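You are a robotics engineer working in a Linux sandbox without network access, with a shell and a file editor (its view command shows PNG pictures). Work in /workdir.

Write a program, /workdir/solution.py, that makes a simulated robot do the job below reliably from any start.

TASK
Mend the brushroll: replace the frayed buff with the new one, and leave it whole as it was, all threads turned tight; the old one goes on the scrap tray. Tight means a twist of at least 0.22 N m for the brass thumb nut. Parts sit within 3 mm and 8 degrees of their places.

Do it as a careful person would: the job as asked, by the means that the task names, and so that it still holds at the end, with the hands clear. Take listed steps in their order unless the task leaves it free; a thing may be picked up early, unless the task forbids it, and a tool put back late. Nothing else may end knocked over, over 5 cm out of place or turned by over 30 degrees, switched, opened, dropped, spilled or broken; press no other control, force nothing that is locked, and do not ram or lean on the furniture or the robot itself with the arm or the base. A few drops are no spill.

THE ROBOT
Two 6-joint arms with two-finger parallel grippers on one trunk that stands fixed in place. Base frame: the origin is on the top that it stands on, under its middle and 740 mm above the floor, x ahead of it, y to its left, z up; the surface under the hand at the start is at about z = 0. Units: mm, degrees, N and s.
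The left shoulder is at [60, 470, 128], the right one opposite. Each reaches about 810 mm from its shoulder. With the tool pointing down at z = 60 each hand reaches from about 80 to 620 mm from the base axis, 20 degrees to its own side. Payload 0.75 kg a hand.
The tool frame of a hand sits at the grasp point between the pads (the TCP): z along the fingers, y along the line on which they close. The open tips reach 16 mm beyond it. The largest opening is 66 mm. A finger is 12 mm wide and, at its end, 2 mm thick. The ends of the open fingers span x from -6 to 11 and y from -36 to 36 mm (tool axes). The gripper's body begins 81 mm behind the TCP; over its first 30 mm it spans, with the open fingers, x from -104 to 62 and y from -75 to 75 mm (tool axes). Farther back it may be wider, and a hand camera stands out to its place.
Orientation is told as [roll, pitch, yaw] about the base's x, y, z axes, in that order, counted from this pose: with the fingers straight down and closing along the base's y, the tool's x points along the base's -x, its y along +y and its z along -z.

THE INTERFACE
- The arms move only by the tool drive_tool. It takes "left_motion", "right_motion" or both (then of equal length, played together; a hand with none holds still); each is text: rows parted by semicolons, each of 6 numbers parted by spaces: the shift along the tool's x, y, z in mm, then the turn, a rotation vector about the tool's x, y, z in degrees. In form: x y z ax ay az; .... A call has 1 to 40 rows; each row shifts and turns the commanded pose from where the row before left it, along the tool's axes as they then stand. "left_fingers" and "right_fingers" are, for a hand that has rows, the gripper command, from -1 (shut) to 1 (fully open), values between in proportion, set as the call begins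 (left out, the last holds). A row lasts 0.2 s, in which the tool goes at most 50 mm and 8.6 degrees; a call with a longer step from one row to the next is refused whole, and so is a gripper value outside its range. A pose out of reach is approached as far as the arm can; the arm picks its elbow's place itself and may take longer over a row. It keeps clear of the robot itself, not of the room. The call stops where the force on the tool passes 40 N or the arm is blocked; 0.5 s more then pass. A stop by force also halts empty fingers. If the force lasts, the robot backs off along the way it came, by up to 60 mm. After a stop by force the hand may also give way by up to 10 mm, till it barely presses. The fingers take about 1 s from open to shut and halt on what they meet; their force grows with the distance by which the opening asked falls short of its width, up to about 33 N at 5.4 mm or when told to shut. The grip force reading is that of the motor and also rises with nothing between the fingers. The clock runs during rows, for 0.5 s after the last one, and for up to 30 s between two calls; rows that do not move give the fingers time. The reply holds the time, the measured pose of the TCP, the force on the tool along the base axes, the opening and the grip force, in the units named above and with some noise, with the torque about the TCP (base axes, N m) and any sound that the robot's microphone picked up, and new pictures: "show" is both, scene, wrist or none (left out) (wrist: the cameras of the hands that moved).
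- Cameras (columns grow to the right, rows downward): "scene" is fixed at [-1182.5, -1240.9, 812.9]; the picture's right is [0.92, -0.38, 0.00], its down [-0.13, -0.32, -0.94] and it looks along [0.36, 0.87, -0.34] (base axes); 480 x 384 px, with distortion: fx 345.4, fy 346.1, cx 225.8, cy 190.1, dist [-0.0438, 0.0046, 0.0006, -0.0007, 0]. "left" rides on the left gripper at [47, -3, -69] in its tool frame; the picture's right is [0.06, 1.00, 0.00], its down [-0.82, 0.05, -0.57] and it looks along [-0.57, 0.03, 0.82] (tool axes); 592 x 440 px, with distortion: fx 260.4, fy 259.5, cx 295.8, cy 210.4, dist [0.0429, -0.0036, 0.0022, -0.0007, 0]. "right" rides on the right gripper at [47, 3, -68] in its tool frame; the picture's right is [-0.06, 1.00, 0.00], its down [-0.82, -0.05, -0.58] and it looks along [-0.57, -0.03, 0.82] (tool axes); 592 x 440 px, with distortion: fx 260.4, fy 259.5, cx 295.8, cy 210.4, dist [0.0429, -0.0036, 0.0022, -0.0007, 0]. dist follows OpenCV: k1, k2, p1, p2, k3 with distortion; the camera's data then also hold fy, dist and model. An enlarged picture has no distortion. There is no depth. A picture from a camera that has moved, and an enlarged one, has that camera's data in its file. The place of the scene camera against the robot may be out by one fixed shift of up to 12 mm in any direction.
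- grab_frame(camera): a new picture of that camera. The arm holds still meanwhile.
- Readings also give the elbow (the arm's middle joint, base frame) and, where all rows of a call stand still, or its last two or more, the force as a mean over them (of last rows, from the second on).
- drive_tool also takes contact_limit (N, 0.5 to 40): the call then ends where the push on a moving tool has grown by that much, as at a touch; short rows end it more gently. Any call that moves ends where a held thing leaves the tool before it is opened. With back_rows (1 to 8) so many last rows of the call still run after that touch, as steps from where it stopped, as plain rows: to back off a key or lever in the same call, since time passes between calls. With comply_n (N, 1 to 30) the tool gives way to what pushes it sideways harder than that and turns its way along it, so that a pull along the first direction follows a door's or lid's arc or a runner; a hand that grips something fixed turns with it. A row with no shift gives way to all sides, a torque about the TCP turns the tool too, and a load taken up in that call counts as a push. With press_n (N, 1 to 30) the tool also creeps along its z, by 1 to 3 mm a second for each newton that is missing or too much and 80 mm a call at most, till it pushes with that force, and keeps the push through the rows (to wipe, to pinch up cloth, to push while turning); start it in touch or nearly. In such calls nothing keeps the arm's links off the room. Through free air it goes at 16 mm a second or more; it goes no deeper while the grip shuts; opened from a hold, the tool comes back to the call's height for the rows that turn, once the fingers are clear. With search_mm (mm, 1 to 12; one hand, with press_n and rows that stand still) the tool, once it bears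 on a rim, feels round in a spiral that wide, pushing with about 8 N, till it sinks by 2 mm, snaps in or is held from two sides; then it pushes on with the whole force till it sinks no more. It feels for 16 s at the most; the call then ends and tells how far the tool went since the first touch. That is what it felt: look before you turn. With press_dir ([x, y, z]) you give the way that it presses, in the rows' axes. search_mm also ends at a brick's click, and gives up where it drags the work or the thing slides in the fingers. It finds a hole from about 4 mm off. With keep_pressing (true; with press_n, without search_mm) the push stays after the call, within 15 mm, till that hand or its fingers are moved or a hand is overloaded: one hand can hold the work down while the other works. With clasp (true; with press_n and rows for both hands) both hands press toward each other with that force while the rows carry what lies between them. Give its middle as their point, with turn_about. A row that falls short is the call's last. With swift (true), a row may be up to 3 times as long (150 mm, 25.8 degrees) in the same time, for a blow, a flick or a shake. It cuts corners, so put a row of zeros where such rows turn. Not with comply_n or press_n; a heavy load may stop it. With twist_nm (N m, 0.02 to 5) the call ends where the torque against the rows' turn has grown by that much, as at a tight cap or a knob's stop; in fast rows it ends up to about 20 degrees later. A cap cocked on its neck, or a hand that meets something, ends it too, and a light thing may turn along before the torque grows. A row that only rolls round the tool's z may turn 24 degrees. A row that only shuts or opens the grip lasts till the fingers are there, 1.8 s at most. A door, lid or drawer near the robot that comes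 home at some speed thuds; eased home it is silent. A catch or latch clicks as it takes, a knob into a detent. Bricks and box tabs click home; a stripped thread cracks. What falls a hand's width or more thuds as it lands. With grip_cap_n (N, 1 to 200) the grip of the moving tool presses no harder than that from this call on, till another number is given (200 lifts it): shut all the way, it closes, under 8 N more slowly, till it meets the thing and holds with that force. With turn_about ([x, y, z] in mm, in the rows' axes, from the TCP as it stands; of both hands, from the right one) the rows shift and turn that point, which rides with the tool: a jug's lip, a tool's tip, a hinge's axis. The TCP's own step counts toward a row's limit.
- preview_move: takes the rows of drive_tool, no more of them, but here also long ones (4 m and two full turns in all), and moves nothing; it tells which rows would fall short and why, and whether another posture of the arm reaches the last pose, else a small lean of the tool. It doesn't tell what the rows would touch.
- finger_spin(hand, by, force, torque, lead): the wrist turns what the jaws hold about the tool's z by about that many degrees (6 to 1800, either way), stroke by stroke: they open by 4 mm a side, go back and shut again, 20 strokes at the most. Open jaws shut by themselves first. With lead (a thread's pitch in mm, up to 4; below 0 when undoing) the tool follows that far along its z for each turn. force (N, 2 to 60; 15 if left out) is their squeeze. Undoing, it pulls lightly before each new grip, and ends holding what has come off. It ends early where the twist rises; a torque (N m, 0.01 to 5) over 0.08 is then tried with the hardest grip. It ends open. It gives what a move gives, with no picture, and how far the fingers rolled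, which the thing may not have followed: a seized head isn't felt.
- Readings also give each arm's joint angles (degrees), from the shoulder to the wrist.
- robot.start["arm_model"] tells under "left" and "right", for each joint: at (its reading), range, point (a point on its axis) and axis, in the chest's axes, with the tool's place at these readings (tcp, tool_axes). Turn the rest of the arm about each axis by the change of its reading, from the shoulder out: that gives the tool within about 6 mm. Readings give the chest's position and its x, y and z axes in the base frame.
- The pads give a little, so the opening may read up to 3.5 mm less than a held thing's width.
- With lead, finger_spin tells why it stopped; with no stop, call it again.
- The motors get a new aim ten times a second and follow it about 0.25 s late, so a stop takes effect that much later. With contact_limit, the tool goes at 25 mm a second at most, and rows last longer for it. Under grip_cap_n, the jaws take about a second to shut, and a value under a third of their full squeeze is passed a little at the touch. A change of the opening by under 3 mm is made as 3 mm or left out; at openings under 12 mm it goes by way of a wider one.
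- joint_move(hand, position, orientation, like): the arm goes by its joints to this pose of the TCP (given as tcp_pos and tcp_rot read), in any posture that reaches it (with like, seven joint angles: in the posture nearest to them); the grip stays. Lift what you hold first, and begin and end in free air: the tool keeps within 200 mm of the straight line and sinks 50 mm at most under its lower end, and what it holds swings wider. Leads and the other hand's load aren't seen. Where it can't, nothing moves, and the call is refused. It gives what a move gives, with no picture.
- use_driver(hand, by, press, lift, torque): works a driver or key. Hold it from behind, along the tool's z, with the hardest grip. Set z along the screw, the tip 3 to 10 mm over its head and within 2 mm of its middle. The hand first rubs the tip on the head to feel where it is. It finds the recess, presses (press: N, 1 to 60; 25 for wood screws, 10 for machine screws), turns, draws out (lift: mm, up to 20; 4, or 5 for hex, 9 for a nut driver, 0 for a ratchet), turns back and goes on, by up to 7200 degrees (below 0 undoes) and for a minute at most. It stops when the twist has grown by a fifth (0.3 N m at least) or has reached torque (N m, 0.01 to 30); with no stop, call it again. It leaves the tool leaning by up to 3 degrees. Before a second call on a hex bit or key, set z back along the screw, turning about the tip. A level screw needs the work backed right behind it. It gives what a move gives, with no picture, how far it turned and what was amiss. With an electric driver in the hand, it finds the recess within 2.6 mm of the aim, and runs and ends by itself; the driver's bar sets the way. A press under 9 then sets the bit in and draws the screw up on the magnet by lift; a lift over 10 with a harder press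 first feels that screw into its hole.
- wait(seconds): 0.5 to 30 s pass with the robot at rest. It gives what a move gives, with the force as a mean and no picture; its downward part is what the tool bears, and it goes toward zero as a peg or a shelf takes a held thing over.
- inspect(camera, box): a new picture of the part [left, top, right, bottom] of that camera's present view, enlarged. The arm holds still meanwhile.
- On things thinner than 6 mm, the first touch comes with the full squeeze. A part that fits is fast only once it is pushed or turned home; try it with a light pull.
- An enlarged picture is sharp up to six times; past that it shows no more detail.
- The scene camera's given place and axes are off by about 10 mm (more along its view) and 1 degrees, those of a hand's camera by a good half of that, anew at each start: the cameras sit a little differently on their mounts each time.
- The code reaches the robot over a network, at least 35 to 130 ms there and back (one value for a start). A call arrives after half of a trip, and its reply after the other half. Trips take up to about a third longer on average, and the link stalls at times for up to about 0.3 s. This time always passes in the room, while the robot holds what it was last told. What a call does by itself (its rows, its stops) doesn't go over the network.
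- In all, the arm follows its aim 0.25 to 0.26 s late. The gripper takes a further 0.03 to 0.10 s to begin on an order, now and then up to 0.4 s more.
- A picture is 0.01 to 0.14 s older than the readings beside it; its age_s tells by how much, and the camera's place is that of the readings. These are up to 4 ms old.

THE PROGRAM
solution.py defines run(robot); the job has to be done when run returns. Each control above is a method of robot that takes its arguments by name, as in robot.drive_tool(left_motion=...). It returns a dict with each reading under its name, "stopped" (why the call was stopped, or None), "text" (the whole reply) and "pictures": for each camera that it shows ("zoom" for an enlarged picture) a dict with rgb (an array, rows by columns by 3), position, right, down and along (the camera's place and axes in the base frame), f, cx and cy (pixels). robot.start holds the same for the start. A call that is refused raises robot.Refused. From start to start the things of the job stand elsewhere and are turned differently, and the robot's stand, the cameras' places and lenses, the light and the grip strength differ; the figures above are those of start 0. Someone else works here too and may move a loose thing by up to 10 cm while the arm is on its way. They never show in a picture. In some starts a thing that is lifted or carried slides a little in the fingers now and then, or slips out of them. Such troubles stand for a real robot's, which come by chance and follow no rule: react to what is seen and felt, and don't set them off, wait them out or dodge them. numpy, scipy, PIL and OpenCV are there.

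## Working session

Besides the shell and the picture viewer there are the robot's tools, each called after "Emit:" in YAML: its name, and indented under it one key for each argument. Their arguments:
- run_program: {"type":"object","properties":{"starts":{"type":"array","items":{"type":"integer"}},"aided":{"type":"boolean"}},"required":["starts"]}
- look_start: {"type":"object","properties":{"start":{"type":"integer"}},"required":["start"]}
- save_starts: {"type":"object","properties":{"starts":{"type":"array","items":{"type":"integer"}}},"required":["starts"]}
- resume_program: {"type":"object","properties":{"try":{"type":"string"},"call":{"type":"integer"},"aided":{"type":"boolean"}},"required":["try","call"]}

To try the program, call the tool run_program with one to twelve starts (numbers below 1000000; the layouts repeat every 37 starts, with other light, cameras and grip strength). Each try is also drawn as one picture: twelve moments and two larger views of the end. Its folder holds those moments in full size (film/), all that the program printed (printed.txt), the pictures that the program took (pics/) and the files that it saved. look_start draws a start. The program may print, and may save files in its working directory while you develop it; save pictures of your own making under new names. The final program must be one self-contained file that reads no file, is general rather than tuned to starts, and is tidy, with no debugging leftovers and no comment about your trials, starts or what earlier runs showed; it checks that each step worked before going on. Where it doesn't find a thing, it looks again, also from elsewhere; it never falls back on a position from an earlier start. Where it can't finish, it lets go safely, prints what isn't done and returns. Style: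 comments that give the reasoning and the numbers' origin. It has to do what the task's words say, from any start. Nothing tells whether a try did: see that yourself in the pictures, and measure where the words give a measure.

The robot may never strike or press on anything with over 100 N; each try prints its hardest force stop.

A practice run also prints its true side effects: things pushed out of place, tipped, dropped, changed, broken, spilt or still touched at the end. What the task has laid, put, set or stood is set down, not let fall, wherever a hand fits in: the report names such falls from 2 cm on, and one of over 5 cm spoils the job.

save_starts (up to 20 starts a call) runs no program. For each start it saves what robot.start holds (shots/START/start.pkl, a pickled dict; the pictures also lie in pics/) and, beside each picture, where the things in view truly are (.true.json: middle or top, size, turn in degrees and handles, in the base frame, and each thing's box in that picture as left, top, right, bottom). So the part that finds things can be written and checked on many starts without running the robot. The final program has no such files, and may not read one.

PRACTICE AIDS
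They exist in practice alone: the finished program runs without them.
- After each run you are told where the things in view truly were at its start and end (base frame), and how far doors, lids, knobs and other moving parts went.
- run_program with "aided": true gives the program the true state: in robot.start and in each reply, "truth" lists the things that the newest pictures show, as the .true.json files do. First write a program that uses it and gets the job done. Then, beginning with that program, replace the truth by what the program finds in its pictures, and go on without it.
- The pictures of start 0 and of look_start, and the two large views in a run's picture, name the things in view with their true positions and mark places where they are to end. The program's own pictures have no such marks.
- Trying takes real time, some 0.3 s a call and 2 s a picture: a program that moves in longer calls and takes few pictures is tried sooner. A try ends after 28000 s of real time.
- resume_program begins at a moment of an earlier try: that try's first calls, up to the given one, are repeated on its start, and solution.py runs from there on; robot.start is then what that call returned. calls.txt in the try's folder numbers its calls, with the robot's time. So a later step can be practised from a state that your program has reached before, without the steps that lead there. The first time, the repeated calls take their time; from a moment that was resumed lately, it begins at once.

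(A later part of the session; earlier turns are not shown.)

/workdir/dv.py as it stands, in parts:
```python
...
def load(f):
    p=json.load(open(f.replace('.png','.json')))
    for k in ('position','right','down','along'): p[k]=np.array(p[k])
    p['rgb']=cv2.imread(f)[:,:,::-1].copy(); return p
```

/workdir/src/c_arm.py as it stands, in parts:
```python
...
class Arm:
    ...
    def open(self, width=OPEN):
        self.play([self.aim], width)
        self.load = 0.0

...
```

```bash
cd /workdir && cat src/b_calib.py src/d_vision.py src/e_table.py
```

```text
# ---------------------------------------------------------------- the table, and calibration on its grain

MAP_ORIGIN = np.array([0.0, -520.0])
MAP_SHAPE = (480, 1040)              # 1 mm cells: the top between the robot and the leaflets


def map_points(z=0.0):
    x, y = np.meshgrid(np.arange(MAP_SHAPE[0]) + MAP_ORIGIN[0], np.arange(MAP_SHAPE[1]) + MAP_ORIGIN[1], indexing="ij")
    return np.stack([x, y, np.full_like(x, z)], -1)


def disc(radius):
    return cv2.getStructuringElement(cv2.MORPH_ELLIPSE, (2 * radius + 1, 2 * radius + 1))


def tint(rgb):
    """Log ratios red/green and green/blue: nearly free of the light's strength."""
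    g = np.log(rgb.astype(np.float32) + 6)
    return np.stack([g[..., 0] - g[..., 1], g[..., 1] - g[..., 2]], -1)


def bare_wood(top, seen):
    """Cells of a top view that have the table's colour, which is the commonest warm one in it."""
    soft = cv2.GaussianBlur(top, (0, 0), 1.5)
    t, light = tint(soft), soft.max(-1)
    warm = seen & (light > 45) & (t[..., 0] > 0.06) & (t[..., 0] < 0.6) & (t[..., 1] > 0.08) & (t[..., 1] < 0.9)
    if warm.sum() < 500:
        return warm
    usual = np.median(t[warm], 0)
    near = warm & (abs(t[..., 0] - usual[0]) < 0.16) & (abs(t[..., 1] - usual[1]) < 0.25)
    return near & (light > 0.35 * np.median(light[warm]))


def grain(view):
    """The wood's fine pattern as seen from above, and where whole patches of it are in view."""
    points = map_points()
    top, seen = view.sample(points)
    seen &= np.linalg.norm(points - view.p, axis=-1) < 1.55 * view.p[2]
    level = np.log(top.astype(np.float32).mean(-1) + 5)
    pattern = cv2.GaussianBlur(level, (0, 0), 1.1) - cv2.GaussianBlur(level, (0, 0), 4.5)
    wood = cv2.morphologyEx(bare_wood(top, seen).astype(np.uint8), cv2.MORPH_CLOSE, disc(2))
    return pattern, cv2.erode(wood, np.ones((41, 41), np.uint8), borderValue=0)


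def match_grain(a, b, reach, most=120):
    """Table points that look alike in two top views, up to reach mm apart."""
    half, edge = 16, 16 + reach
    both = (a[1] & b[1])[edge:-edge - 1:12, edge:-edge - 1:12]
    cells = np.argwhere(both) * 12 + edge
    pairs = []
    for x, y in cells[::max(1, len(cells) // most)]:
        score = cv2.matchTemplate(b[0][x - edge:x + edge + 1, y - edge:y + edge + 1],
                                  a[0][x - half:x + half + 1, y - half:y + half + 1], cv2.TM_CCOEFF_NORMED)
        u, v = np.unravel_index(score.argmax(), score.shape)
        if score[u, v] > 0.6 and min(u, v) > 0 and max(u, v) < 2 * reach:
            pairs.append([x, y, x + u - reach + peak(*score[u - 1:u + 2, v]), y + v - reach + peak(*score[u, v - 1:v + 2])])
    return np.array(pairs).reshape(-1, 2, 2) + MAP_ORIGIN


def peak(left, middle, right):
    """Offset of the top of the parabola through three samples."""
    return 0.5 * (left - right) / np.minimum(left - 2 * middle + right, -1e-9)


# Expected size of an arm's errors: six joint zeros (degrees), then the camera's seat (mm, degrees).
ERROR_SPREAD = np.array([0.4, 0.5, 0.5, 3, 3, 3, 4, 4, 4, 0.7, 0.7, 0.7])
READING_SPREAD = np.array([0.2, 0.2, 0.2, 0.04, 0.04, 0.04])


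def calibrate(arms, views, reaches):
    """Fit the arms' errors so that all views agree on where the table's grain lies.

    Each view may also depart a little from its arm's model, as readings do.
    Returns the median disagreement in mm, and the number of matches of each arm."""
    first = 12 * len(arms)
    spread = np.r_[np.tile(ERROR_SPREAD, len(arms)), np.tile(READING_SPREAD, len(views))]
    x = np.r_[np.concatenate([arm.errors for arm in arms]), np.zeros(6 * len(views))]

    def camera(k):
        """Pose of view k and its derivative by all unknowns."""
        view, i, j = views[k], 12 * arms.index(views[k].arm), first + 6 * k
        p, R = view.arm.camera_pose(view.q, x[i:i + 12])
        D = np.zeros((6, len(x)))
        for n, step in enumerate(np.eye(12) * 0.01):
            p1, R1 = view.arm.camera_pose(view.q, x[i:i + 12] + step)
            D[:, i + n] = np.r_[p1 - p, rotvec(R1 @ R.T)] / 0.01
        D[:, j:j + 6] = np.eye(6)
        return p + x[j:j + 3], rot(x[j + 3:j + 6]) @ R, D

    def ground(cam, rays):
        p, R, _ = cam
        arm_of = rays @ R.T
        arm_of *= -p[2] / arm_of[:, 2:]
        slide = np.eye(3)[None, :2] - (arm_of[:, :2] / arm_of[:, 2:])[:, :, None] * UP
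        return (p + arm_of)[:, :2], np.concatenate([slide, np.radians(np.cross(arm_of[:, None], slide))], 2).reshape(-1, 6)

    for reach in reaches:
        tops = [grain(view) for view in views]
        links = []
        for i in range(len(views)):
            for j in range(i):
                pairs = match_grain(tops[i], tops[j], reach)
                if len(pairs) >= 6:
                    rays = [(np.c_[pairs[:, n], np.zeros(len(pairs))] - views[k].p) @ views[k].R for n, k in enumerate((i, j))]
                    links.append((i, j, *rays))
        if not links:
            return np.inf, [0] * len(arms)
        for scale in np.geomspace(reach / 4, 0.3, 10):
            cams = [camera(k) for k in range(len(views))]
            H, g, misses = np.diag(spread ** -2.0), x / spread ** 2, []
            for i, j, rays_i, rays_j in links:
                (a, Ja), (b, Jb) = ground(cams[i], rays_i), ground(cams[j], rays_j)
                misses.append(np.linalg.norm(a - b, axis=1))
                weight = np.repeat(1 / (1 + (misses[-1] / scale) ** 2) ** 2, 2) / 0.4 ** 2
                J, D = np.c_[Ja, -Jb], np.r_[cams[i][2], cams[j][2]]
                H += D.T @ (J.T * weight @ J) @ D
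                g += D.T @ (J.T * weight @ (a - b).ravel())
            x -= np.linalg.solve(H, g)
        for k, view in enumerate(views):
            view.p, view.R, _ = camera(k)
    for n, arm in enumerate(arms):
        arm.errors = x[12 * n:12 * n + 12].copy()
    counts = [sum(int((m < 0.6).sum()) for (i, j, *_), m in zip(links, misses) if arm in (views[i].arm, views[j].arm)) for arm in arms]
    return float(np.median(np.concatenate(misses))), counts


# ---------------------------------------------------------------- the parts, and their poses in close pictures

class Part:
    """A round part. rims and seams are the radii of the edges and of the thin dark lines on its top face."""

    def __init__(self, name, seat, height, width, grip, rims, seams=()):
        self.name, self.seat, self.height, self.width, self.grip = name, seat, height, width, grip
        self.top, self.rims, self.seams = seat + height, rims, seams


# Sizes in mm as measured on the brushroll; seat is the height of a part's underside on the spindle.
NUT = Part("thumb nut", 115, 19, 33, 25, (4.25, 16.6))
FLANGE = Part("flange", 103, 12, 41, 20, (20.8,))
RING = Part("tan ring", 85, 18, 53, 15, (9.05, 13.4, 22.35))
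OLD = Part("frayed buff", 67, 18, 52, 15, (26.85,), (13.9, 20.85))
NEW = Part("new buff", 67, 18, 52, 15, (26.85,), (13.9, 20.85))
TIP = Part("spindle's tip", 130, 0, 6, 0, (3.0,))


class Face:
    """A round face as seen: centre, normal, the share of its outlines that was found, and a side of its square hole."""

    def __init__(self, centre, normal, share=1.0, side=None):
        self.centre, self.normal, self.share, self.side = centre, normal, share, side

    def moved(self, p, R):
        return Face(p + R @ self.centre, R @ self.normal, self.share, R @ self.side)

    def tilt(self):
        return np.degrees(np.arctan2(flat(self.normal), abs(self.normal[2])))


def plane_axes(normal):
    u = unit(np.cross(np.eye(3)[abs(normal).argmin()], normal))
    return np.array([u, np.cross(normal, u)])


def rectified(view, centre, normal, half, cell):
    """The picture as seen square on to a plane: colours (root scale, evening out the grain), validity, points."""
    steps = np.arange(-round(half / cell), round(half / cell) + 1) * cell
    points = centre + np.stack(np.meshgrid(steps, steps, indexing="ij"), -1) @ plane_axes(normal)
    pixels = cell * view.f[0] / np.linalg.norm(centre - view.p)
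    colours, seen = view.sample(points, cv2.GaussianBlur(np.sqrt(view.rgb.astype(np.float32) + 4), (0, 0), max(0.5 * pixels, 0.8)))
    return colours, seen, points


def edge_field(colours, seen, faint=0.12):
    """Edge directions as complex numbers of twice the angle, of size 1 at clear edges whatever the contrast."""
    a, b = np.gradient(cv2.GaussianBlur(colours, (0, 0), 0.8), axis=(0, 1))
    energy = (a * a + b * b).mean(-1)
    field = np.dstack([(a * a - b * b).mean(-1), (2 * a * b).mean(-1), energy])
    field = cv2.GaussianBlur(field * cv2.erode(seen.astype(np.uint8), disc(4))[..., None], (0, 0), 1.0)
    return (field[..., 0] + 1j * field[..., 1]) / (field[..., 2] + faint ** 2)


def correlate(field, kernel):
    return sum(cv2.filter2D(part(field).astype(np.float32), -1, part(kernel).astype(np.float32), borderType=cv2.BORDER_CONSTANT)
               for part in (np.real, np.imag))


def circle_kernel(radii, cell):
    """Correlated with an edge field, this gives 1 at the centre of perfect circles."""
    n = int(max(radii) / cell) + 3
    z = np.add.outer(np.arange(-n, n + 1), 1j * np.arange(-n, n + 1))
    weight = sum(np.exp(-0.5 * (abs(z) - r / cell) ** 2) / np.sqrt(r) for r in radii)
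    return weight / weight.sum() * np.exp(2j * np.angle(z))


def outline_points(view, image, part, centre, normal, reach):
    """Rays to the strongest edge (or darkest line) across each of the part's circles, with their radii."""
    angles = np.radians(np.arange(0, 360, 5))
    spokes = np.c_[np.cos(angles), np.sin(angles)] @ plane_axes(normal)
    steps = np.arange(-reach - 0.3, reach + 0.31, 0.05)
    rays, radii = [], []
    for radius in part.rims + part.seams:
        points = centre + spokes[:, None] * (radius + steps)[:, None]
        colours, seen = view.sample(points, image)
        before, after = colours[:, :-12] - colours[:, 6:-6], colours[:, 12:] - colours[:, 6:-6]
        strength = (before + after).mean(-1) if radius in part.seams else np.linalg.norm(colours[:, 9:-3] - colours[:, 3:-9], axis=-1)
        best = strength.argmax(1)
        good = seen.all(1) & (best > 0) & (best < strength.shape[1] - 1) & (strength.max(1) > 0.25)
        rays.append(points[good, best[good] + 6] - view.p)
        radii.append(np.full(good.sum(), radius))
    return np.concatenate(rays), np.concatenate(radii)


def fit_face(view, part, centre, normal, depth, tilt):
    """Fit the circles to the picture; depth (mm) and tilt (degrees) say how unsure the given plane is."""
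    image = cv2.GaussianBlur(np.sqrt(view.rgb.astype(np.float32) + 4), (0, 0), 1.0)
    axes, sight = plane_axes(normal), unit(centre - view.p)

    def pose(x):
        return centre + x[:2] @ axes + x[2] * sight, rot(x[3:] @ axes) @ normal

    def misses(x):
        c, n = pose(x)
        return np.linalg.norm(view.p + rays * ((c - view.p) @ n / (rays @ n))[:, None] - c, axis=1) - radii

    x = np.zeros(5)
    for reach in (1.6, 1.0, 0.7):
        rays, radii = outline_points(view, image, part, *pose(x), reach * min(1, part.width / 12))
        if len(rays) < 12:
            return Face(centre, normal, 0.0)
        x = least_squares(lambda x: np.r_[misses(x), 0.4 * x[2:] / [depth, tilt, tilt]], x, loss="soft_l1", f_scale=0.15).x
    return Face(*pose(x), (abs(misses(x)) < 0.45).sum() / (72 * len(part.rims + part.seams)))


def square_side(view, face, inner=3.5, outer=8.3):
    """Direction of a side of the square hole: the commonest edge direction, taken modulo 90 degrees, round the centre."""
    colours, seen, points = rectified(view, face.centre, face.normal, outer + 1, 0.1)
    distance = np.linalg.norm(points - face.centre, axis=-1)
    edges = edge_field(colours, seen, 0.2)[(distance > inner) & (distance < outer)]
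    angles = np.arange(0, 90, 0.25)
    votes = np.exp(-0.5 * (wrap(np.degrees(np.angle(edges))[:, None] / 2 - angles, 90) / 4) ** 2).T @ abs(edges)
    return heading(angles[votes.argmax()])[:2] @ plane_axes(face.normal)


def find_face(view, part, centre, normal=UP, reach=12.0, depth=3.0, tilt=3.0):
    """The part's top face within reach mm of where it is expected, or None."""
    radii, cell = part.rims + part.seams, 0.2 if part is TIP else 0.4
    best = (-1.0, None)
    for shift in np.arange(-(depth // 3), depth // 3 + 1) * 3:
        colours, seen, points = rectified(view, centre + shift * normal, normal, reach + max(radii) + 2, cell)
        score = correlate(edge_field(colours, seen), circle_kernel(radii, cell))
        score[np.linalg.norm(points - centre - shift * normal, axis=-1) > reach] = -1
        best = max(best, (score.max(), points.reshape(-1, 3)[score.argmax()]), key=lambda found: found[0])
    face = fit_face(view, part, best[1], normal, depth, tilt)
    face.score = best[0]
    face.side = square_side(view, face)
    return face


# ---------------------------------------------------------------- what lies where on the table

CELL = 2.0
BASE_RADIUS, BASE_HEIGHT = 72.0, 20.0    # the stand's red foot
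TRAY_SIZE = 100.0


def share_in(mask, kernel):
    return cv2.filter2D(mask.astype(np.float32), -1, (kernel / kernel.sum()).astype(np.float32), borderType=cv2.BORDER_CONSTANT)


def band(inner, outer, yaw=None):
    """Kernel of the cells between two circles or, with a yaw, two squares (half sizes in mm)."""
    steps = np.arange(-45, 46) * CELL
    z = np.add.outer(steps, 1j * steps)
    if yaw is not None:
        z = z * np.exp(-1j * np.radians(yaw))
    size = abs(z) if yaw is None else np.maximum(abs(z.real), abs(z.imag))
    return (size >= inner) & (size <= outer)


class Table:
    """The median of many views, laid on the level of the parts' tops.

    Colours are taken relative to the wood's in each view, which cancels the light and the camera's cast."""

    def __init__(self, views, level=18.0):
        x, y = np.meshgrid(np.arange(-100, 540, CELL), np.arange(-700, 900, CELL), indexing="ij")
        self.points = np.stack([x, y, np.full_like(x, level)], -1)
        layers = np.full((len(views), *x.shape, 3), np.inf, np.float32)
        for layer, view in zip(layers, views):
            top, seen = view.sample(self.points, cv2.GaussianBlur(view.rgb, (0, 0), 0.8))
            seen &= view.past_fingers(self.points) & (np.linalg.norm(self.points - view.p, axis=-1) < 1.9 * view.p[2])
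            wood = bare_wood(top, seen)
            if wood.sum() > 500:
                layer[seen] = np.log((top[seen] + 6.0) / (np.median(top[wood], 0) + 6.0))
        count = np.isfinite(layers[..., 0]).sum(0)
        middle = np.take_along_axis(np.sort(layers, 0), (np.maximum(count - 1, 0) // 2)[None, ..., None], 0)[0]
        # The trunk and the two arms' feet stand on the table too.
        self.seen = (count > 0) & (np.hypot(x, y) > 75) & (np.hypot(x - 50, abs(y) - 470) > 125)
        self.colour = colour = np.where(self.seen[..., None], middle, 0)
        self.light = colour.mean(-1)
        redder, yellower = colour[..., 0] - colour[..., 1], colour[..., 1] - colour[..., 2]
        red, grey = (redder - yellower > 0.45) & (redder > 0.1), (redder < -0.1) & (yellower < -0.12)
        # The leaflets stand in a row at the far side: a white band wider than anything else, and all behind it.
        wide = cv2.morphologyEx(share_in(grey, np.ones((3, 91))), cv2.MORPH_DILATE, np.ones((7, 99))) > 0.85
        self.paper = np.maximum.accumulate(wide & (x > 360), 0) | (x > 520)
        self.red, self.grey = red & ~self.paper, grey & ~self.paper
        self.white = self.grey & (self.light > 0.2)
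        self.wood = self.seen & (abs(redder) < 0.14) & (abs(yellower) < 0.18) & (abs(self.light + 0.2) < 0.65)

    def distance_to(self, p):
        return np.linalg.norm((self.points - p)[..., :2], axis=-1)

    def peaks(self, score, least, most=1):
        """The places of the best scores, at least 50 mm apart."""
        found = []
        while len(found) < most and score.max() > least:
            found.append(self.points.reshape(-1, 3)[score.argmax()])
            score = np.where(self.distance_to(found[-1]) < 50, -np.inf, score)
        return found

    def stands(self):
        self.score = share_in(self.red, band(36, BASE_RADIUS)) - share_in(self.red, band(BASE_RADIUS + 2, BASE_RADIUS + 14))  #D
        return self.peaks(share_in(self.red, band(36, BASE_RADIUS)) - share_in(self.red, band(BASE_RADIUS + 2, BASE_RADIUS + 14)), 0.45)

    def trays(self):
        """A grey square with no wood in it, but wood round it."""
        metal = np.where(self.seen & ~self.paper, 0.7 * self.grey + 0.3 * (~self.wood & ~self.red), 0.4)
        half = TRAY_SIZE / 2
        score = np.max([share_in(metal, band(half - 16, half, yaw)) - share_in(metal, band(half + 3, half + 13, yaw))
                        for yaw in range(0, 90, 10)], 0)
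        self.score = score  #D
        return self.peaks(score, 0.55)

    def blobs(self, mask, radius, least, most):
        """Patches of about a part's size."""
        score = share_in(mask, band(0, radius - 2)) - share_in(mask, band(radius + 5, radius + 15))
        self.score = score  #D
        return self.peaks(score, least, most)
```

```bash
cd /workdir && cat dbg.py build.py lg show.py summ.py rv.py m.py; ls runs shots
```

```text
import pickle, time, builtins, os
np.set_printoptions(precision=2, suppress=True, linewidth=190)
LOG=open('log.txt','w'); COUNT=[0,0]; REPLAY=None
def log(*a): builtins.print(*a,file=LOG,flush=True)
def v1(v): return '['+' '.join('%.1f'%x for x in v)+']'
def st(a,tag=''):
    p,R=a.pose(); log(tag,'c%d t=%.0f'%(COUNT[1],a.reply['clock']),a.name[0],v1(p),v1(to_rpy(R)),'F',v1(a.force),'Tz',a.torque[2],'w',a.width,a.squeeze,'lag',v1(a.aim-a.q),a.reply['stopped'] or '',a.reply.get('sound') or '')
def seen_by(v):
    COUNT[0]+=1; name='v%03d'%COUNT[0]; v.tag=name
    pickle.dump(dict(rgb=v.rgb,f=v.f,centre=v.centre,dist=v.dist,p=v.p,R=v.R,tool=v.tool(),width=v.width,load=v.load),open(name+'.pkl','wb'))
    return v
def resave(views):
    for v in views: pickle.dump(dict(rgb=v.rgb,f=v.f,centre=v.centre,dist=v.dist,p=v.p,R=v.R,tool=v.tool(),width=v.width,load=v.load),open(v.tag+'.pkl','wb'))
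def lf(tag,v,part,f): log('  SEE',tag,v.tag,part.name,v1(f.centre),'n',f.normal,'share %.2f score %.2f side %.1f'%(f.share,getattr(f,'score',0),wrap(bearing(f.side),90)))
KEY=('brushroll stand','buff','frayed buff','tan bristle ring','clamping flange','brass thumb nut','scrap tray')
class Spy:
    "counts calls, logs sounds and (when aided) every change of the true state"
    def __init__(s,r):
        s.r=r; s.Refused=r.Refused; s.last={}; s.old=open('/workdir/runs/%s/replies.pkl'%REPLAY[0],'rb') if REPLAY else None
        s.start=pickle.load(s.old) if REPLAY else r.start; s.out=open('replies.pkl','wb'); s.note(s.start)
    def note(s,rep):
        pickle.dump(rep,s.out); s.out.flush()
        for t in rep.get('truth') or []:
            if t['name'] in KEY:
                k=(t['centre'],t['yaw'],t['tilt'])
                if s.last.get(t['name'])!=k: s.last[t['name']]=k; log('      TRUE',t['name'],*k)
        for l in rep.get('text','').splitlines():
            if any(w in l.lower() for w in ('sound','heard','short','left the','microphone')): log('      TEXT c%d'%COUNT[1],l[:300])
    def __getattr__(s,n):
        def f(**k):
            COUNT[1]+=1; rep=pickle.load(s.old) if REPLAY and COUNT[1]<=REPLAY[1] else getattr(s.r,n)(**k); s.note(rep); return rep
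        return f
def guarded(f):
    def g(robot):
        try: f(robot)
        except Exception as e:
            import traceback; log(traceback.format_exc()); builtins.print('CRASH',repr(e))
    return g
import sys,glob,re
# build.py [final | extra.py]
src=''.join(open(f).read() for f in sorted(glob.glob('/workdir/src/*.py')))
if sys.argv[1:]==['final']:
    src=''.join(l for l in src.splitlines(True) if not l.rstrip().endswith('#D'))
else:
    src+=open("/workdir/dbg.py").read()+''.join(open(f).read() for f in sys.argv[1:])+"\nrun=guarded(run)\n"
compile(src,'solution.py','exec'); open('/workdir/solution.py','w').write(src); print(len(src.splitlines()),'lines')
#!/bin/bash
# lg rundir [regex-to-drop]
grep -v "${2:-TRUE\|glide\|stroke}" /workdir/runs/$1/log.txt | sed 's/ lag \[[^]]*\]//; s/\(settled [0-9]* \[[^]]*\]\).*/\1/; s/  */ /g' | cut -c1-150
import sys,pickle,cv2,numpy as np
# show.py out rundir cols scale n...
out,d,cols,sc=sys.argv[1],sys.argv[2],int(sys.argv[3]),float(sys.argv[4]); ims=[]
for n in sys.argv[5:]:
    dd=d
    if ':' in n: dd,n=n.split(':'); dd=d+dd
    i=pickle.load(open(f'{dd}/v{int(n):03d}.pkl','rb'))['rgb'][:,:,::-1]; i=cv2.resize(i,None,fx=sc,fy=sc,interpolation=cv2.INTER_AREA)
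    cv2.putText(i,dd.split('start')[-1]+':'+n,(3,14),0,.5,(0,255,0),1); ims.append(i)
H=max(i.shape[0] for i in ims);W=max(i.shape[1] for i in ims); M=np.zeros((-(-len(ims)//cols)*H,cols*W,3),np.uint8)
for k,i in enumerate(ims): M[k//cols*H:k//cols*H+i.shape[0],k%cols*W:k%cols*W+i.shape[1]]=i
cv2.imwrite(out,M)
import json,pickle,sys,numpy as np
def things(s):
    out={}
    for c in ('scene','left','right'):
        for x in json.load(open(f'shots/{s}/pics/000_{c}.true.json'))['things']:
            out[(x['name'],tuple(x['centre']))]=x
    return list(out.values())
if __name__=='__main__':
  for s in range(37):
    t=things(s)
    g=lambda n:[x for x in t if x['name']==n]
    st=g('brushroll stand')[0]; b=g('buff'); tr=g('scrap tray'); fb=g('frayed buff'); lf=g('brushroll leaflet')
    f=lambda x:(x[0]['centre'],x[0]['tilt'],x[0]['foot_top_z']) if x else None
    print(s,'stand',f([st]),'buff',f(b),'d=%.0f'%np.hypot(b[0]['centre'][0]-st['centre'][0],b[0]['centre'][1]-st['centre'][1]) if b else '','tray',tr[0]['centre'][:2],'fr',fb[0]['centre'][2] if fb else None,'leaf',lf[0]['centre'][:2] if lf else None)
  names={}
  for s in range(37):
    for x in things(s): names.setdefault(x['name'],[]).append(x['centre']+x['size'])
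  for n,v in names.items():
    v=np.array(v); print(n,len(v),v.min(0)[:3],v.max(0)[:3],v[0,3:])
import sys,pickle,numpy as np,cv2,glob
exec(open('/workdir/src/a_base.py').read())
np.set_printoptions(precision=2, suppress=True, linewidth=170)
def V(f):
    d=pickle.load(open(f,'rb')); v=View.__new__(View)
    for k in ('rgb','f','centre','dist','p','R','width'): setattr(v,k,d[k])
    v.load=d.get('load',0); v.toolpose=d['tool']; v.tool=lambda:d['tool']; v.extra=d.get('extra'); return v
def ortho(v,P,half,res,R=np.eye(3)):
    s=np.arange(-half,half+1e-6,res); a,b=np.meshgrid(s,s,indexing='ij')
    return v.sample(P+a[...,None]*R[:,0]+b[...,None]*R[:,1])[0]
def grid(im,half,res,step):
    im=im.copy(); n=im.shape[0]; c=n//2
    for k in range(-int(half//step),int(half//step)+1):
        x=int(round(c+k*step/res))
        for kk in range(-int(half//step),int(half//step)+1):
            y=int(round(c+kk*step/res)); cv2.circle(im,(x,y),2 if k==0 and kk==0 else 1,(0,255,0),-1)
    return im
import sys,cv2,numpy as np
# m.py out cols scale files...
out,cols,sc=sys.argv[1],int(sys.argv[2]),float(sys.argv[3])
ims=[]
for f in sys.argv[4:]:
    i=cv2.imread(f); i=cv2.resize(i,None,fx=sc,fy=sc,interpolation=cv2.INTER_AREA if sc<1 else cv2.INTER_CUBIC)
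    cv2.putText(i,'/'.join(f.split('/')[-2:])[-30:],(3,14),0,.45,(0,255,0),1); ims.append(i)
H=max(i.shape[0] for i in ims);W=max(i.shape[1] for i in ims)
R=-(-len(ims)//cols); M=np.zeros((R*H,cols*W,3),np.uint8)
for k,i in enumerate(ims): M[k//cols*H:k//cols*H+i.shape[0],k%cols*W:k%cols*W+i.shape[1]]=i
cv2.imwrite(out,M)
runs:
003_start12
004_start1
005_start1
005_start38
006_start3
007_start1
007_start2
008_start1
009_start1
010_start1
011_start11
011_start14
011_start22
011_start26
011_start29
011_start30
011_start31
011_start32
011_start35
012_start0
012_start22
012_start30
013_start41
013_start44
013_start47
013_start48
013_start49
013_start50
013_start51
013_start58
013_start62
013_start66
013_start67
013_start72
014_start4
014_start8
015_start4
016_start4
017_start4
018_start4
019_start4
020_start4
021_start4
022_start4

shots:
0
1
10
11
12
13
14
15
16
17
18
19
2
20
21
22
23
24
25
26
27
28
29
3
30
31
32
33
34
35
36
4
5
6
7
8
9
```

```bash
cd /workdir && python summ.py
```

```text
0 stand ([241.0, 79.0, 65.0], 0, [0.0, 130.0]) buff ([254.0, 142.0, 11.0], 1, [1.0, 20.0]) d=64 tray [300.0, -162.0] fr 76.0 leaf [511.0, 105.0]
1 stand ([234.0, -7.0, 65.0], 0, [0.0, 130.0]) buff ([295.0, 172.0, 9.0], 0, [0.0, 18.0]) d=189 tray [278.0, -200.0] fr 76.0 leaf [553.0, 175.0]
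2 stand ([341.0, 73.0, 66.0], 1, [0.0, 131.0]) buff ([285.0, 77.0, 11.0], 6, [-1.0, 24.0]) d=56 tray [320.0, -180.0] fr 77.0 leaf [570.0, 125.0]
3 stand ([171.0, -43.0, 65.0], 0, [0.0, 130.0]) buff ([218.0, 105.0, 9.0], 0, [0.0, 18.0]) d=155 tray [207.0, -242.0] fr 76.0 leaf None
4 stand ([193.0, -90.0, 65.0], 0, [0.0, 130.0]) buff ([159.0, 35.0, 9.0], 0, [0.0, 18.0]) d=130 tray [367.0, -98.0] fr 76.0 leaf None
5 stand ([155.0, 127.0, 65.0], 0, [0.0, 130.0]) buff ([248.0, 161.0, 9.0], 0, [0.0, 18.0]) d=99 tray [230.0, -74.0] fr None leaf [541.0, 206.0]
6 stand ([296.0, 63.0, 65.0], 0, [0.0, 130.0]) buff ([382.0, 188.0, 9.0], 0, [0.0, 18.0]) d=152 tray [220.0, -285.0] fr 76.0 leaf [532.0, 173.0]
7 stand ([298.0, -69.0, 65.0], 0, [0.0, 130.0]) buff ([360.0, 33.0, 9.0], 0, [0.0, 18.0]) d=119 tray [76.0, -182.0] fr 76.0 leaf [539.0, 49.0]
8 stand ([261.0, 62.0, 65.0], 0, [0.0, 130.0]) buff ([170.0, 107.0, 9.0], 0, [0.0, 18.0]) d=102 tray [242.0, -286.0] fr 76.0 leaf [522.0, 124.0]
9 stand ([215.0, 5.0, 66.0], 1, [0.0, 132.0]) buff ([221.0, 84.0, 11.0], 5, [-1.0, 23.0]) d=79 tray [314.0, -220.0] fr 77.0 leaf [508.0, 136.0]
10 stand ([213.0, 170.0, 65.0], 0, [0.0, 130.0]) buff ([350.0, 143.0, 9.0], 0, [0.0, 18.0]) d=140 tray [202.0, -94.0] fr None leaf [523.0, 107.0]
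11 stand ([249.0, 141.0, 66.0], 1, [0.0, 133.0]) buff None  tray [188.0, -167.0] fr None leaf [533.0, 101.0]
12 stand ([220.0, 49.0, 65.0], 0, [0.0, 130.0]) buff ([152.0, 276.0, 27.0], 90, [-3.0, 57.0]) d=237 tray [222.0, -227.0] fr 76.0 leaf [516.0, 67.0]
13 stand ([184.0, -38.0, 65.0], 0, [0.0, 130.0]) buff ([192.0, 118.0, 9.0], 0, [0.0, 18.0]) d=156 tray [356.0, 113.0] fr 76.0 leaf [563.0, 123.0]
14 stand ([199.0, -19.0, 65.0], 0, [0.0, 130.0]) buff ([330.0, 357.0, 43.0], 88, [5.0, 80.0]) d=398 tray [345.0, -274.0] fr 76.0 leaf [526.0, 30.0]
15 stand ([266.0, 76.0, 65.0], 0, [0.0, 130.0]) buff ([282.0, 196.0, 9.0], 0, [0.0, 18.0]) d=121 tray [211.0, -130.0] fr 76.0 leaf [505.0, 137.0]
16 stand ([210.0, -32.0, 65.0], 0, [0.0, 130.0]) buff ([221.0, 132.0, 9.0], 0, [0.0, 18.0]) d=164 tray [346.0, -268.0] fr 76.0 leaf [505.0, 76.0]
17 stand ([165.0, -13.0, 65.0], 0, [0.0, 130.0]) buff ([254.0, 62.0, 9.0], 0, [0.0, 18.0]) d=116 tray [256.0, -266.0] fr 76.0 leaf [541.0, 96.0]
18 stand ([312.0, -8.0, 65.0], 0, [0.0, 130.0]) buff ([232.0, 113.0, 9.0], 0, [0.0, 18.0]) d=145 tray [220.0, -248.0] fr 76.0 leaf [505.0, 70.0]
19 stand ([246.0, 60.0, 65.0], 0, [0.0, 130.0]) buff ([341.0, 218.0, 9.0], 0, [0.0, 18.0]) d=184 tray [185.0, -244.0] fr 76.0 leaf [545.0, 180.0]
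20 stand ([194.0, -34.0, 65.0], 0, [0.0, 130.0]) buff ([202.0, 27.0, 10.0], 1, [1.0, 20.0]) d=62 tray [303.0, -287.0] fr 76.0 leaf [549.0, 108.0]
21 stand ([285.0, -109.0, 65.0], 0, [0.0, 130.0]) buff ([311.0, 24.0, 9.0], 0, [0.0, 18.0]) d=136 tray [276.0, -346.0] fr 76.0 leaf None
22 stand ([251.0, 100.0, 67.0], 2, [-1.0, 134.0]) buff None  tray [240.0, -256.0] fr 78.0 leaf [506.0, 110.0]
23 stand ([244.0, 73.0, 67.0], 1, [0.0, 133.0]) buff ([238.0, 149.0, 11.0], 5, [-1.0, 23.0]) d=76 tray [242.0, -175.0] fr 78.0 leaf [532.0, 124.0]
24 stand ([268.0, 149.0, 65.0], 0, [0.0, 130.0]) buff ([267.0, 219.0, 11.0], 3, [0.0, 21.0]) d=70 tray [357.0, -235.0] fr 76.0 leaf [533.0, 169.0]
25 stand ([188.0, -37.0, 65.0], 0, [0.0, 130.0]) buff ([226.0, 80.0, 9.0], 0, [0.0, 18.0]) d=123 tray [86.0, -196.0] fr 76.0 leaf [542.0, 24.0]
26 stand ([321.0, 9.0, 66.0], 1, [0.0, 131.0]) buff None  tray [216.0, -197.0] fr 77.0 leaf [554.0, 185.0]
27 stand ([316.0, 57.0, 65.0], 0, [0.0, 130.0]) buff ([357.0, 116.0, 11.0], 1, [1.0, 20.0]) d=72 tray [274.0, -142.0] fr 76.0 leaf [576.0, 101.0]
28 stand ([236.0, -24.0, 65.0], 0, [0.0, 130.0]) buff ([194.0, 81.0, 9.0], 0, [0.0, 18.0]) d=113 tray [147.0, -217.0] fr 76.0 leaf [505.0, 89.0]
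29 stand ([270.0, -20.0, 65.0], 0, [0.0, 130.0]) buff ([343.0, 752.0, 27.0], 90, [-10.0, 64.0]) d=775 tray [229.0, -213.0] fr 76.0 leaf [527.0, 181.0]
30 stand ([226.0, 92.0, 67.0], 2, [-1.0, 135.0]) buff ([236.0, 54.0, 12.0], 7, [-1.0, 25.0]) d=39 tray [142.0, -122.0] fr 79.0 leaf [513.0, 48.0]
31 stand ([209.0, 78.0, 66.0], 1, [-1.0, 134.0]) buff None  tray [303.0, -195.0] fr 78.0 leaf [528.0, 95.0]
32 stand ([186.0, 164.0, 67.0], 2, [-1.0, 135.0]) buff None  tray [206.0, -116.0] fr 78.0 leaf [488.0, 133.0]
33 stand ([257.0, -94.0, 65.0], 0, [0.0, 130.0]) buff ([183.0, 65.0, 9.0], 0, [0.0, 18.0]) d=175 tray [231.0, -299.0] fr 76.0 leaf None
34 stand ([247.0, -23.0, 65.0], 0, [0.0, 130.0]) buff ([253.0, 97.0, 9.0], 0, [0.0, 18.0]) d=120 tray [281.0, -246.0] fr 76.0 leaf [530.0, 190.0]
35 stand ([188.0, -56.0, 74.0], 8, [-5.0, 153.0]) buff ([228.0, 22.0, 10.0], 3, [0.0, 21.0]) d=88 tray [392.0, -379.0] fr None leaf None
36 stand ([231.0, -37.0, 65.0], 0, [0.0, 130.0]) buff ([385.0, 73.0, 9.0], 0, [0.0, 18.0]) d=189 tray [240.0, -269.0] fr 76.0 leaf [567.0, 92.0]Traceback (most recent call last):
  File "/workdir/summ.py", line 17, in <module>
    for x in things(s): names.setdefault(x['name'],[]).append(x['centre']+x['size'])
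                                                                          ~^^^^^^^^
KeyError: 'size'
```

```bash
cd /workdir && ./lg 018_start4 | head -90; python -c "
import json;d=json.load(open('shots/22/pics/000_scene.true.json'));print(json.dumps(d)[:2500])"
```

```text
calib 0.24433559538270197 [6300, 5415] [-0.4 -0.26 0.32 1.62 -1.15 -0.57 -8.9 1.98 2.24 0.06 0.23 -0.01] [-0.36 -0.2 0.03 0.28 0.17 1.78 1.16 -5.75 -6
stand [194. -88. 0.] tray [ 370. -100. 0.]
 SEE sight v017 thumb nut [194.5 -90.6 133.7] n [0.01 0. 1. ] share 0.90 score 0.82 side -22.2
 settled 1 [ 0.94 -0.02 0.73]
gripped thumb nut c46 t=84 r [194.7 -90.8 134.3] [-0.0 -0.0 70.7] F [-0.3 0.6 0.2] Tz 0.03 w 32.6 22.3 
 SEE sight v018 thumb nut [193.9 -91.3 141.7] n [0. 0. 1.] share 0.98 score 0.81 side -0.7
 settled 0 [0.72 0.26 0.05]
gripped thumb nut c92 t=187 r [194.4 -92.0 144.2] [-0.0 -0.0 70.2] F [-0.1 0.6 3.1] Tz 0.02 w 32.3 22.4 
 SEE hand v019 thumb nut [-0.8 0.2 3.0] n [-0. 0. -1.] share 0.99 score 0.84 side -20.2
set down thumb nut c103 t=200 r [93.5 -220.9 22.1] [0.1 -0.1 72.2] F [0.5 -0.2 5.6] Tz -0.03 w 32.3 22.5 
 SEE sight v020 flange [194.3 -91.0 115.4] n [-0.01 0.02 1. ] share 1.00 score 0.90 side 0.5
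 settled 0 [ 0.46 -0.79 1.03]
gripped flange c116 t=217 r [194.6 -90.6 121.4] [-0.2 -0.0 70.3] F [0.5 0.3 8.3] Tz -0.03 w 40.5 19.4 
 SEE hand v021 flange [0.4 0.3 6.7] n [ 0.01 -0. -1. ] share 0.96 score 0.89 side -20.4
set down flange c129 t=232 r [251.2 -246.3 19.1] [-0.1 0.2 49.7] F [-2.5 -2.4 11.3] Tz -0.02 w 40.5 19.5 
 SEE sight v022 tan ring [194.2 -90.9 103.7] n [-0. 0.01 1. ] share 0.94 score 0.61 side -0.2
 settled 0 [-1. -0.34 -0.31]
gripped tan ring c142 t=249 r [195.0 -90.8 104.6] [-0.1 0.4 70.4] F [-0.6 -1.4 1.8] Tz 0.02 w 52.4 12.7 
 SEE hand v023 tan ring [0.3 0.3 5.8] n [-0.01 -0. -1. ] share 0.99 score 0.71 side -21.7
set down tan ring c159 t=268 r [170.4 -261.9 24.6] [-0.5 -0.7 62.5] F [-0.6 -3.4 16.9] Tz -0.02 w 52.4 15.6 
 SEE sight v024 frayed buff [194.0 -91.1 84.9] n [-0.01 -0.01 1. ] share 0.91 score 0.70 side -2.0
 settled 2 [-0.35 0.13 0.33]
 TEXT c176 stopped in row 1 (right hand): the held thing left the tool; the commanded pose is now the measured one
STOPPED c176 t=291 r [194.6 -91.1 88.4] [-0.1 -0.1 70.6] F [0.5 -1.5 2.5] Tz 0.01 w 50.7 2.9 stopped in row 1 (right hand): the held thing left the to
gripped frayed buff c176 t=291 r [194.6 -91.1 88.4] [-0.1 -0.1 70.6] F [0.5 -1.5 2.5] Tz 0.01 w 50.7 2.9 stopped in row 1 (right hand): the held thing
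 SEE hand v025 frayed buff [0.5 0.4 4.3] n [ 0.03 0.01 -1. ] share 0.95 score 0.57 side -22.7
set down frayed buff c198 t=315 r [372.1 -99.7 26.5] [0.3 1.2 89.7] F [-0.8 -1.1 6.2] Tz 0.0 w 50.7 3.2 
 SEE sight v026 new buff [160.6 33.9 18.3] n [0. 0. 1.] share 1.00 score 0.93 side 8.8
 settled 1 [ 0.46 -0.41 0.63]
 SEE again v027 new buff [161.1 33.2 17.9] n [-0. 0. 1.] share 0.99 score 0.89 side 8.3
gripped new buff c214 t=336 r [161.4 34.1 21.0] [-0.0 0.0 88.9] F [0.8 0.7 2.3] Tz -0.01 w 52.0 3.0 
 SEE tip v028 spindle's tip [194.4 -90.7 130.0] n [-0. -0. 1.] share 1.00 score 0.97 side 1.0
 SEE hand v029 new buff [0.1 0.4 4.6] n [ 0.03 0. -1. ] share 0.99 score 0.81 side -8.8
 settled 0 [-0.53 -0.16 0.45]
put on new buff short -0.9 c240 t=364 r [194.7 -91.1 88.7] [0.2 1.8 79.3] F [0.4 -0.3 1.5] Tz 0.03 w 52.0 1.4 
 SEE sight v031 tan ring [169.9 -261.8 19.3] n [0. 0.01 1. ] share 0.98 score 0.72 side -5.7
 settled 1 [-0.39 0.37 -0.46]
 SEE again v032 tan ring [169.8 -261.9 19.2] n [-0. 0. 1.] share 1.00 score 0.74 side -5.2
gripped tan ring c257 t=383 r [168.9 -262.0 21.2] [0.1 0.1 62.4] F [-0.3 -0.2 5.6] Tz -0.05 w 52.4 12.8 
 SEE tip v033 spindle's tip [194.3 -90.6 130.0] n [ 0. -0. 1.] share 1.00 score 0.97 side 1.0
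 SEE hand v034 tan ring [-0.5 0.4 2.5] n [ 0. 0. -1.] share 0.99 score 0.75 side -22.8
 settled 1 [-0.37 0.22 -0.64]
put on tan ring short 0.7 c278 t=407 r [194.4 -91.8 106.2] [-0.0 0.0 65.1] F [0.0 -2.0 3.0] Tz -0.02 w 52.4 12.7 
 SEE sight v036 flange [250.1 -245.9 13.6] n [0.01 0.01 1. ] share 1.00 score 0.99 side -19.8
 settled 1 [0.13 0.46 0.52]
 SEE again v037 flange [249.3 -247.0 17.0] n [0.06 0.09 0.99] share 0.31 score 0.12 side 12.5
 SEE sight v039 flange [256.8 -309.0 13.4] n [ 0. -0. 1.] share 1.00 score 0.97 side -20.0
 settled 1 [ 0.33 -0.07 -0.02]
 SEE again v040 flange [256.8 -308.8 13.0] n [0. 0. 1.] share 1.00 score 0.98 side -20.2
gripped flange c306 t=441 r [256.0 -308.9 19.0] [-0.0 0.3 39.9] F [0.6 0.3 1.6] Tz 0.05 w 40.8 19.9 
 SEE tip v041 spindle's tip [194.2 -90.6 130.0] n [-0. -0. 1.] share 1.00 score 0.97 side -0.3
 SEE hand v042 flange [-1.1 0.7 6.4] n [ 0.01 0.01 -1. ] share 0.96 score 0.85 side -27.3
 settled 1 [-0.26 -0.46 -0.28]
put on flange short 0.3 c324 t=462 r [194.5 -92.2 121.8] [0.9 0.4 60.6] F [0.8 0.0 1.6] Tz 0.02 w 40.5 19.0 
 SEE sight v044 thumb nut [92.7 -219.6 19.5] n [-0. -0. 1.] share 1.00 score 0.96 side 4.3
 settled 1 [ 0.57 -0.57 0.34]
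 SEE again v045 thumb nut [93.4 -219.8 18.7] n [-0. 0. 1.] share 1.00 score 0.92 side 3.5
gripped thumb nut c341 t=483 r [92.9 -219.7 21.6] [-0.3 0.0 72.7] F [-0.2 0.3 0.3] Tz 0.03 w 32.3 22.9 
 SEE tip v046 spindle's tip [194.3 -90.7 130.0] n [ 0. -0. 1.] share 1.00 score 0.93 side -1.7
 SEE hand v047 thumb nut [0.1 0.3 2.4] n [-0.01 -0. -1. ] share 0.99 score 0.83 side 21.6
 settled 1 [ 0.12 0.24 -0.34]
nut on, short 2.5 c356 t=501 r [194.5 -91.1 143.8] [-0.2 -0.4 70.5] F [-0.4 -2.7 7.3] Tz 0.02 w 32.3 22.4 
{"time_s": 0.0, "things": [{"name": "brushroll stand", "centre": [251.0, 100.0, 67.0], "size": [144.0, 144.0, 130.0], "yaw": -93.0, "tilt": 2, "foot_top_z": [-1.0, 134.0], "box": [342, 205, 371, 223]}, {"name": "black bristle ring", "centre": [250.0, 100.0, 42.0], "size": [53.0, 53.0, 18.0], "yaw": -93.0, "tilt": 2, "foot_top_z": [32.0, 52.0], "box": [352, 207, 364, 213]}, {"name": "black bristle ring", "centre": [251.0, 100.0, 60.0], "size": [53.0, 53.0, 18.0], "yaw": -93.0, "tilt": 2, "foot_top_z": [50.0, 70.0], "box": [353, 204, 364, 211]}, {"name": "tan bristle ring", "centre": [252.0, 100.0, 96.0], "size": [53.0, 53.0, 18.0], "yaw": -93.0, "tilt": 2, "foot_top_z": [86.0, 106.0], "box": [354, 196, 366, 204]}, {"name": "clamping flange", "centre": [252.0, 99.0, 111.0], "size": [41.0, 41.0, 12.0], "yaw": -93.0, "tilt": 2, "foot_top_z": [104.0, 117.0], "box": [356, 195, 366, 201]}, {"name": "brass thumb nut", "centre": [252.0, 99.0, 126.0], "size": [34.0, 34.0, 19.0], "yaw": -93.0, "tilt": 2, "foot_top_z": [116.0, 136.0], "box": [358, 192, 366, 197]}, {"name": "frayed buff", "centre": [251.0, 100.0, 78.0], "size": [53.0, 53.0, 18.0], "yaw": -93.0, "tilt": 2, "foot_top_z": [68.0, 88.0], "box": [353, 201, 366, 207]}, {"name": "scrap tray", "centre": [240.0, -256.0,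 12.0], "size": [100.0, 100.0, 24.0], "yaw": -41.0, "tilt": 0, "foot_top_z": [0.0, 24.0], "box": [397, 245, 425, 268]}, {"name": "brushroll leaflet", "centre": [506.0, 110.0, 133.0], "size": [420.0, 193.0, 265.0], "yaw": -98.0, "tilt": 0, "foot_top_z": [0.0, 265.0], "box": [356, 148, 446, 231]}, {"name": "forest cut-out", "centre": [408.0, 401.0, 58.0], "size": [108.0, 6.0, 104.0], "yaw": -96.0, "tilt": 0, "foot_top_z": [6.0, 110.0], "box": [339, 169, 351, 187]}, {"name": "fir cut-out", "centre": [327.0, 440.0, 59.0], "size": [50.0, 6.0, 106.0], "yaw": -96.0, "tilt": 0, "foot_top_z": [6.0, 112.0], "box": [329, 169, 332, 185]}, {"name": "moose cut-out", "centre": [237.0, 398.0, 41.0], "size": [59.0, 6.0, 69.0], "yaw": -96.0, "tilt": 0, "foot_top_z": [6.0, 75.0]}, {"name": "gift box leaflet", "centre": [492.0, -359.0, 133.0], "size": [420.0, 193.0, 265.0], "yaw": 84.0, "tilt": 0, "foot_top_z": [0.0, 265.0], "box": [418, 194, 485, 289]}, {"name": "green gift box right front ear", "centre": [651.0, -146.0, 2.0], "handles": [[657.0, -124.0, 2.0]], "moves": "turns", "axis": [0.99, -0.11, 0.0], "pivot": [647.0, -175.0, 2.0], "now": -0.0, "shut_open": [90.0, 0.0]}, {"name": "flameless candle", "centre": [
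```

Emit:
look_start:
  start: 2

```text
clock: 0.0
left_tcp_pos: [262.1, 123.0, 296.5]
left_tcp_rot: [1.1, 0.7, -0.2]
left_wrist_force: [0.4, -0.2, -0.8]
left_torque: [-0.02, 0.0, 0.0]
left_width: 65.9
left_gripper_force: 0.1
left_joint angles: [59.8, 11.7, 0.0, 61.6, 0.1, 108.1, 59.5]
left_elbow: [120.1, 367.2, 409.9]
right_tcp_pos: [268.4, -104.6, 294.3]
right_tcp_rot: [-1.0, 0.7, 0.6]
right_wrist_force: [-0.4, 0.3, 0.3]
right_torque: [-0.01, -0.02, -0.01]
right_width: 65.9
right_gripper_force: 0.1
right_joint angles: [60.3, 16.1, 0.0, 55.7, 0.1, 109.5, 59.6]
right_elbow: [130.0, -347.8, 400.1]
chest position: [0.1, 0.0, 128.0]
chest axes: [[1.0, 0.0, 0.0], [0.0, 1.0, 0.0], [0.0, 0.0, 1.0]]
pictures: runs/023_start2/pics/000_scene.png, runs/023_start2/pics/000_right.png, runs/023_start2/pics/000_left.png
```

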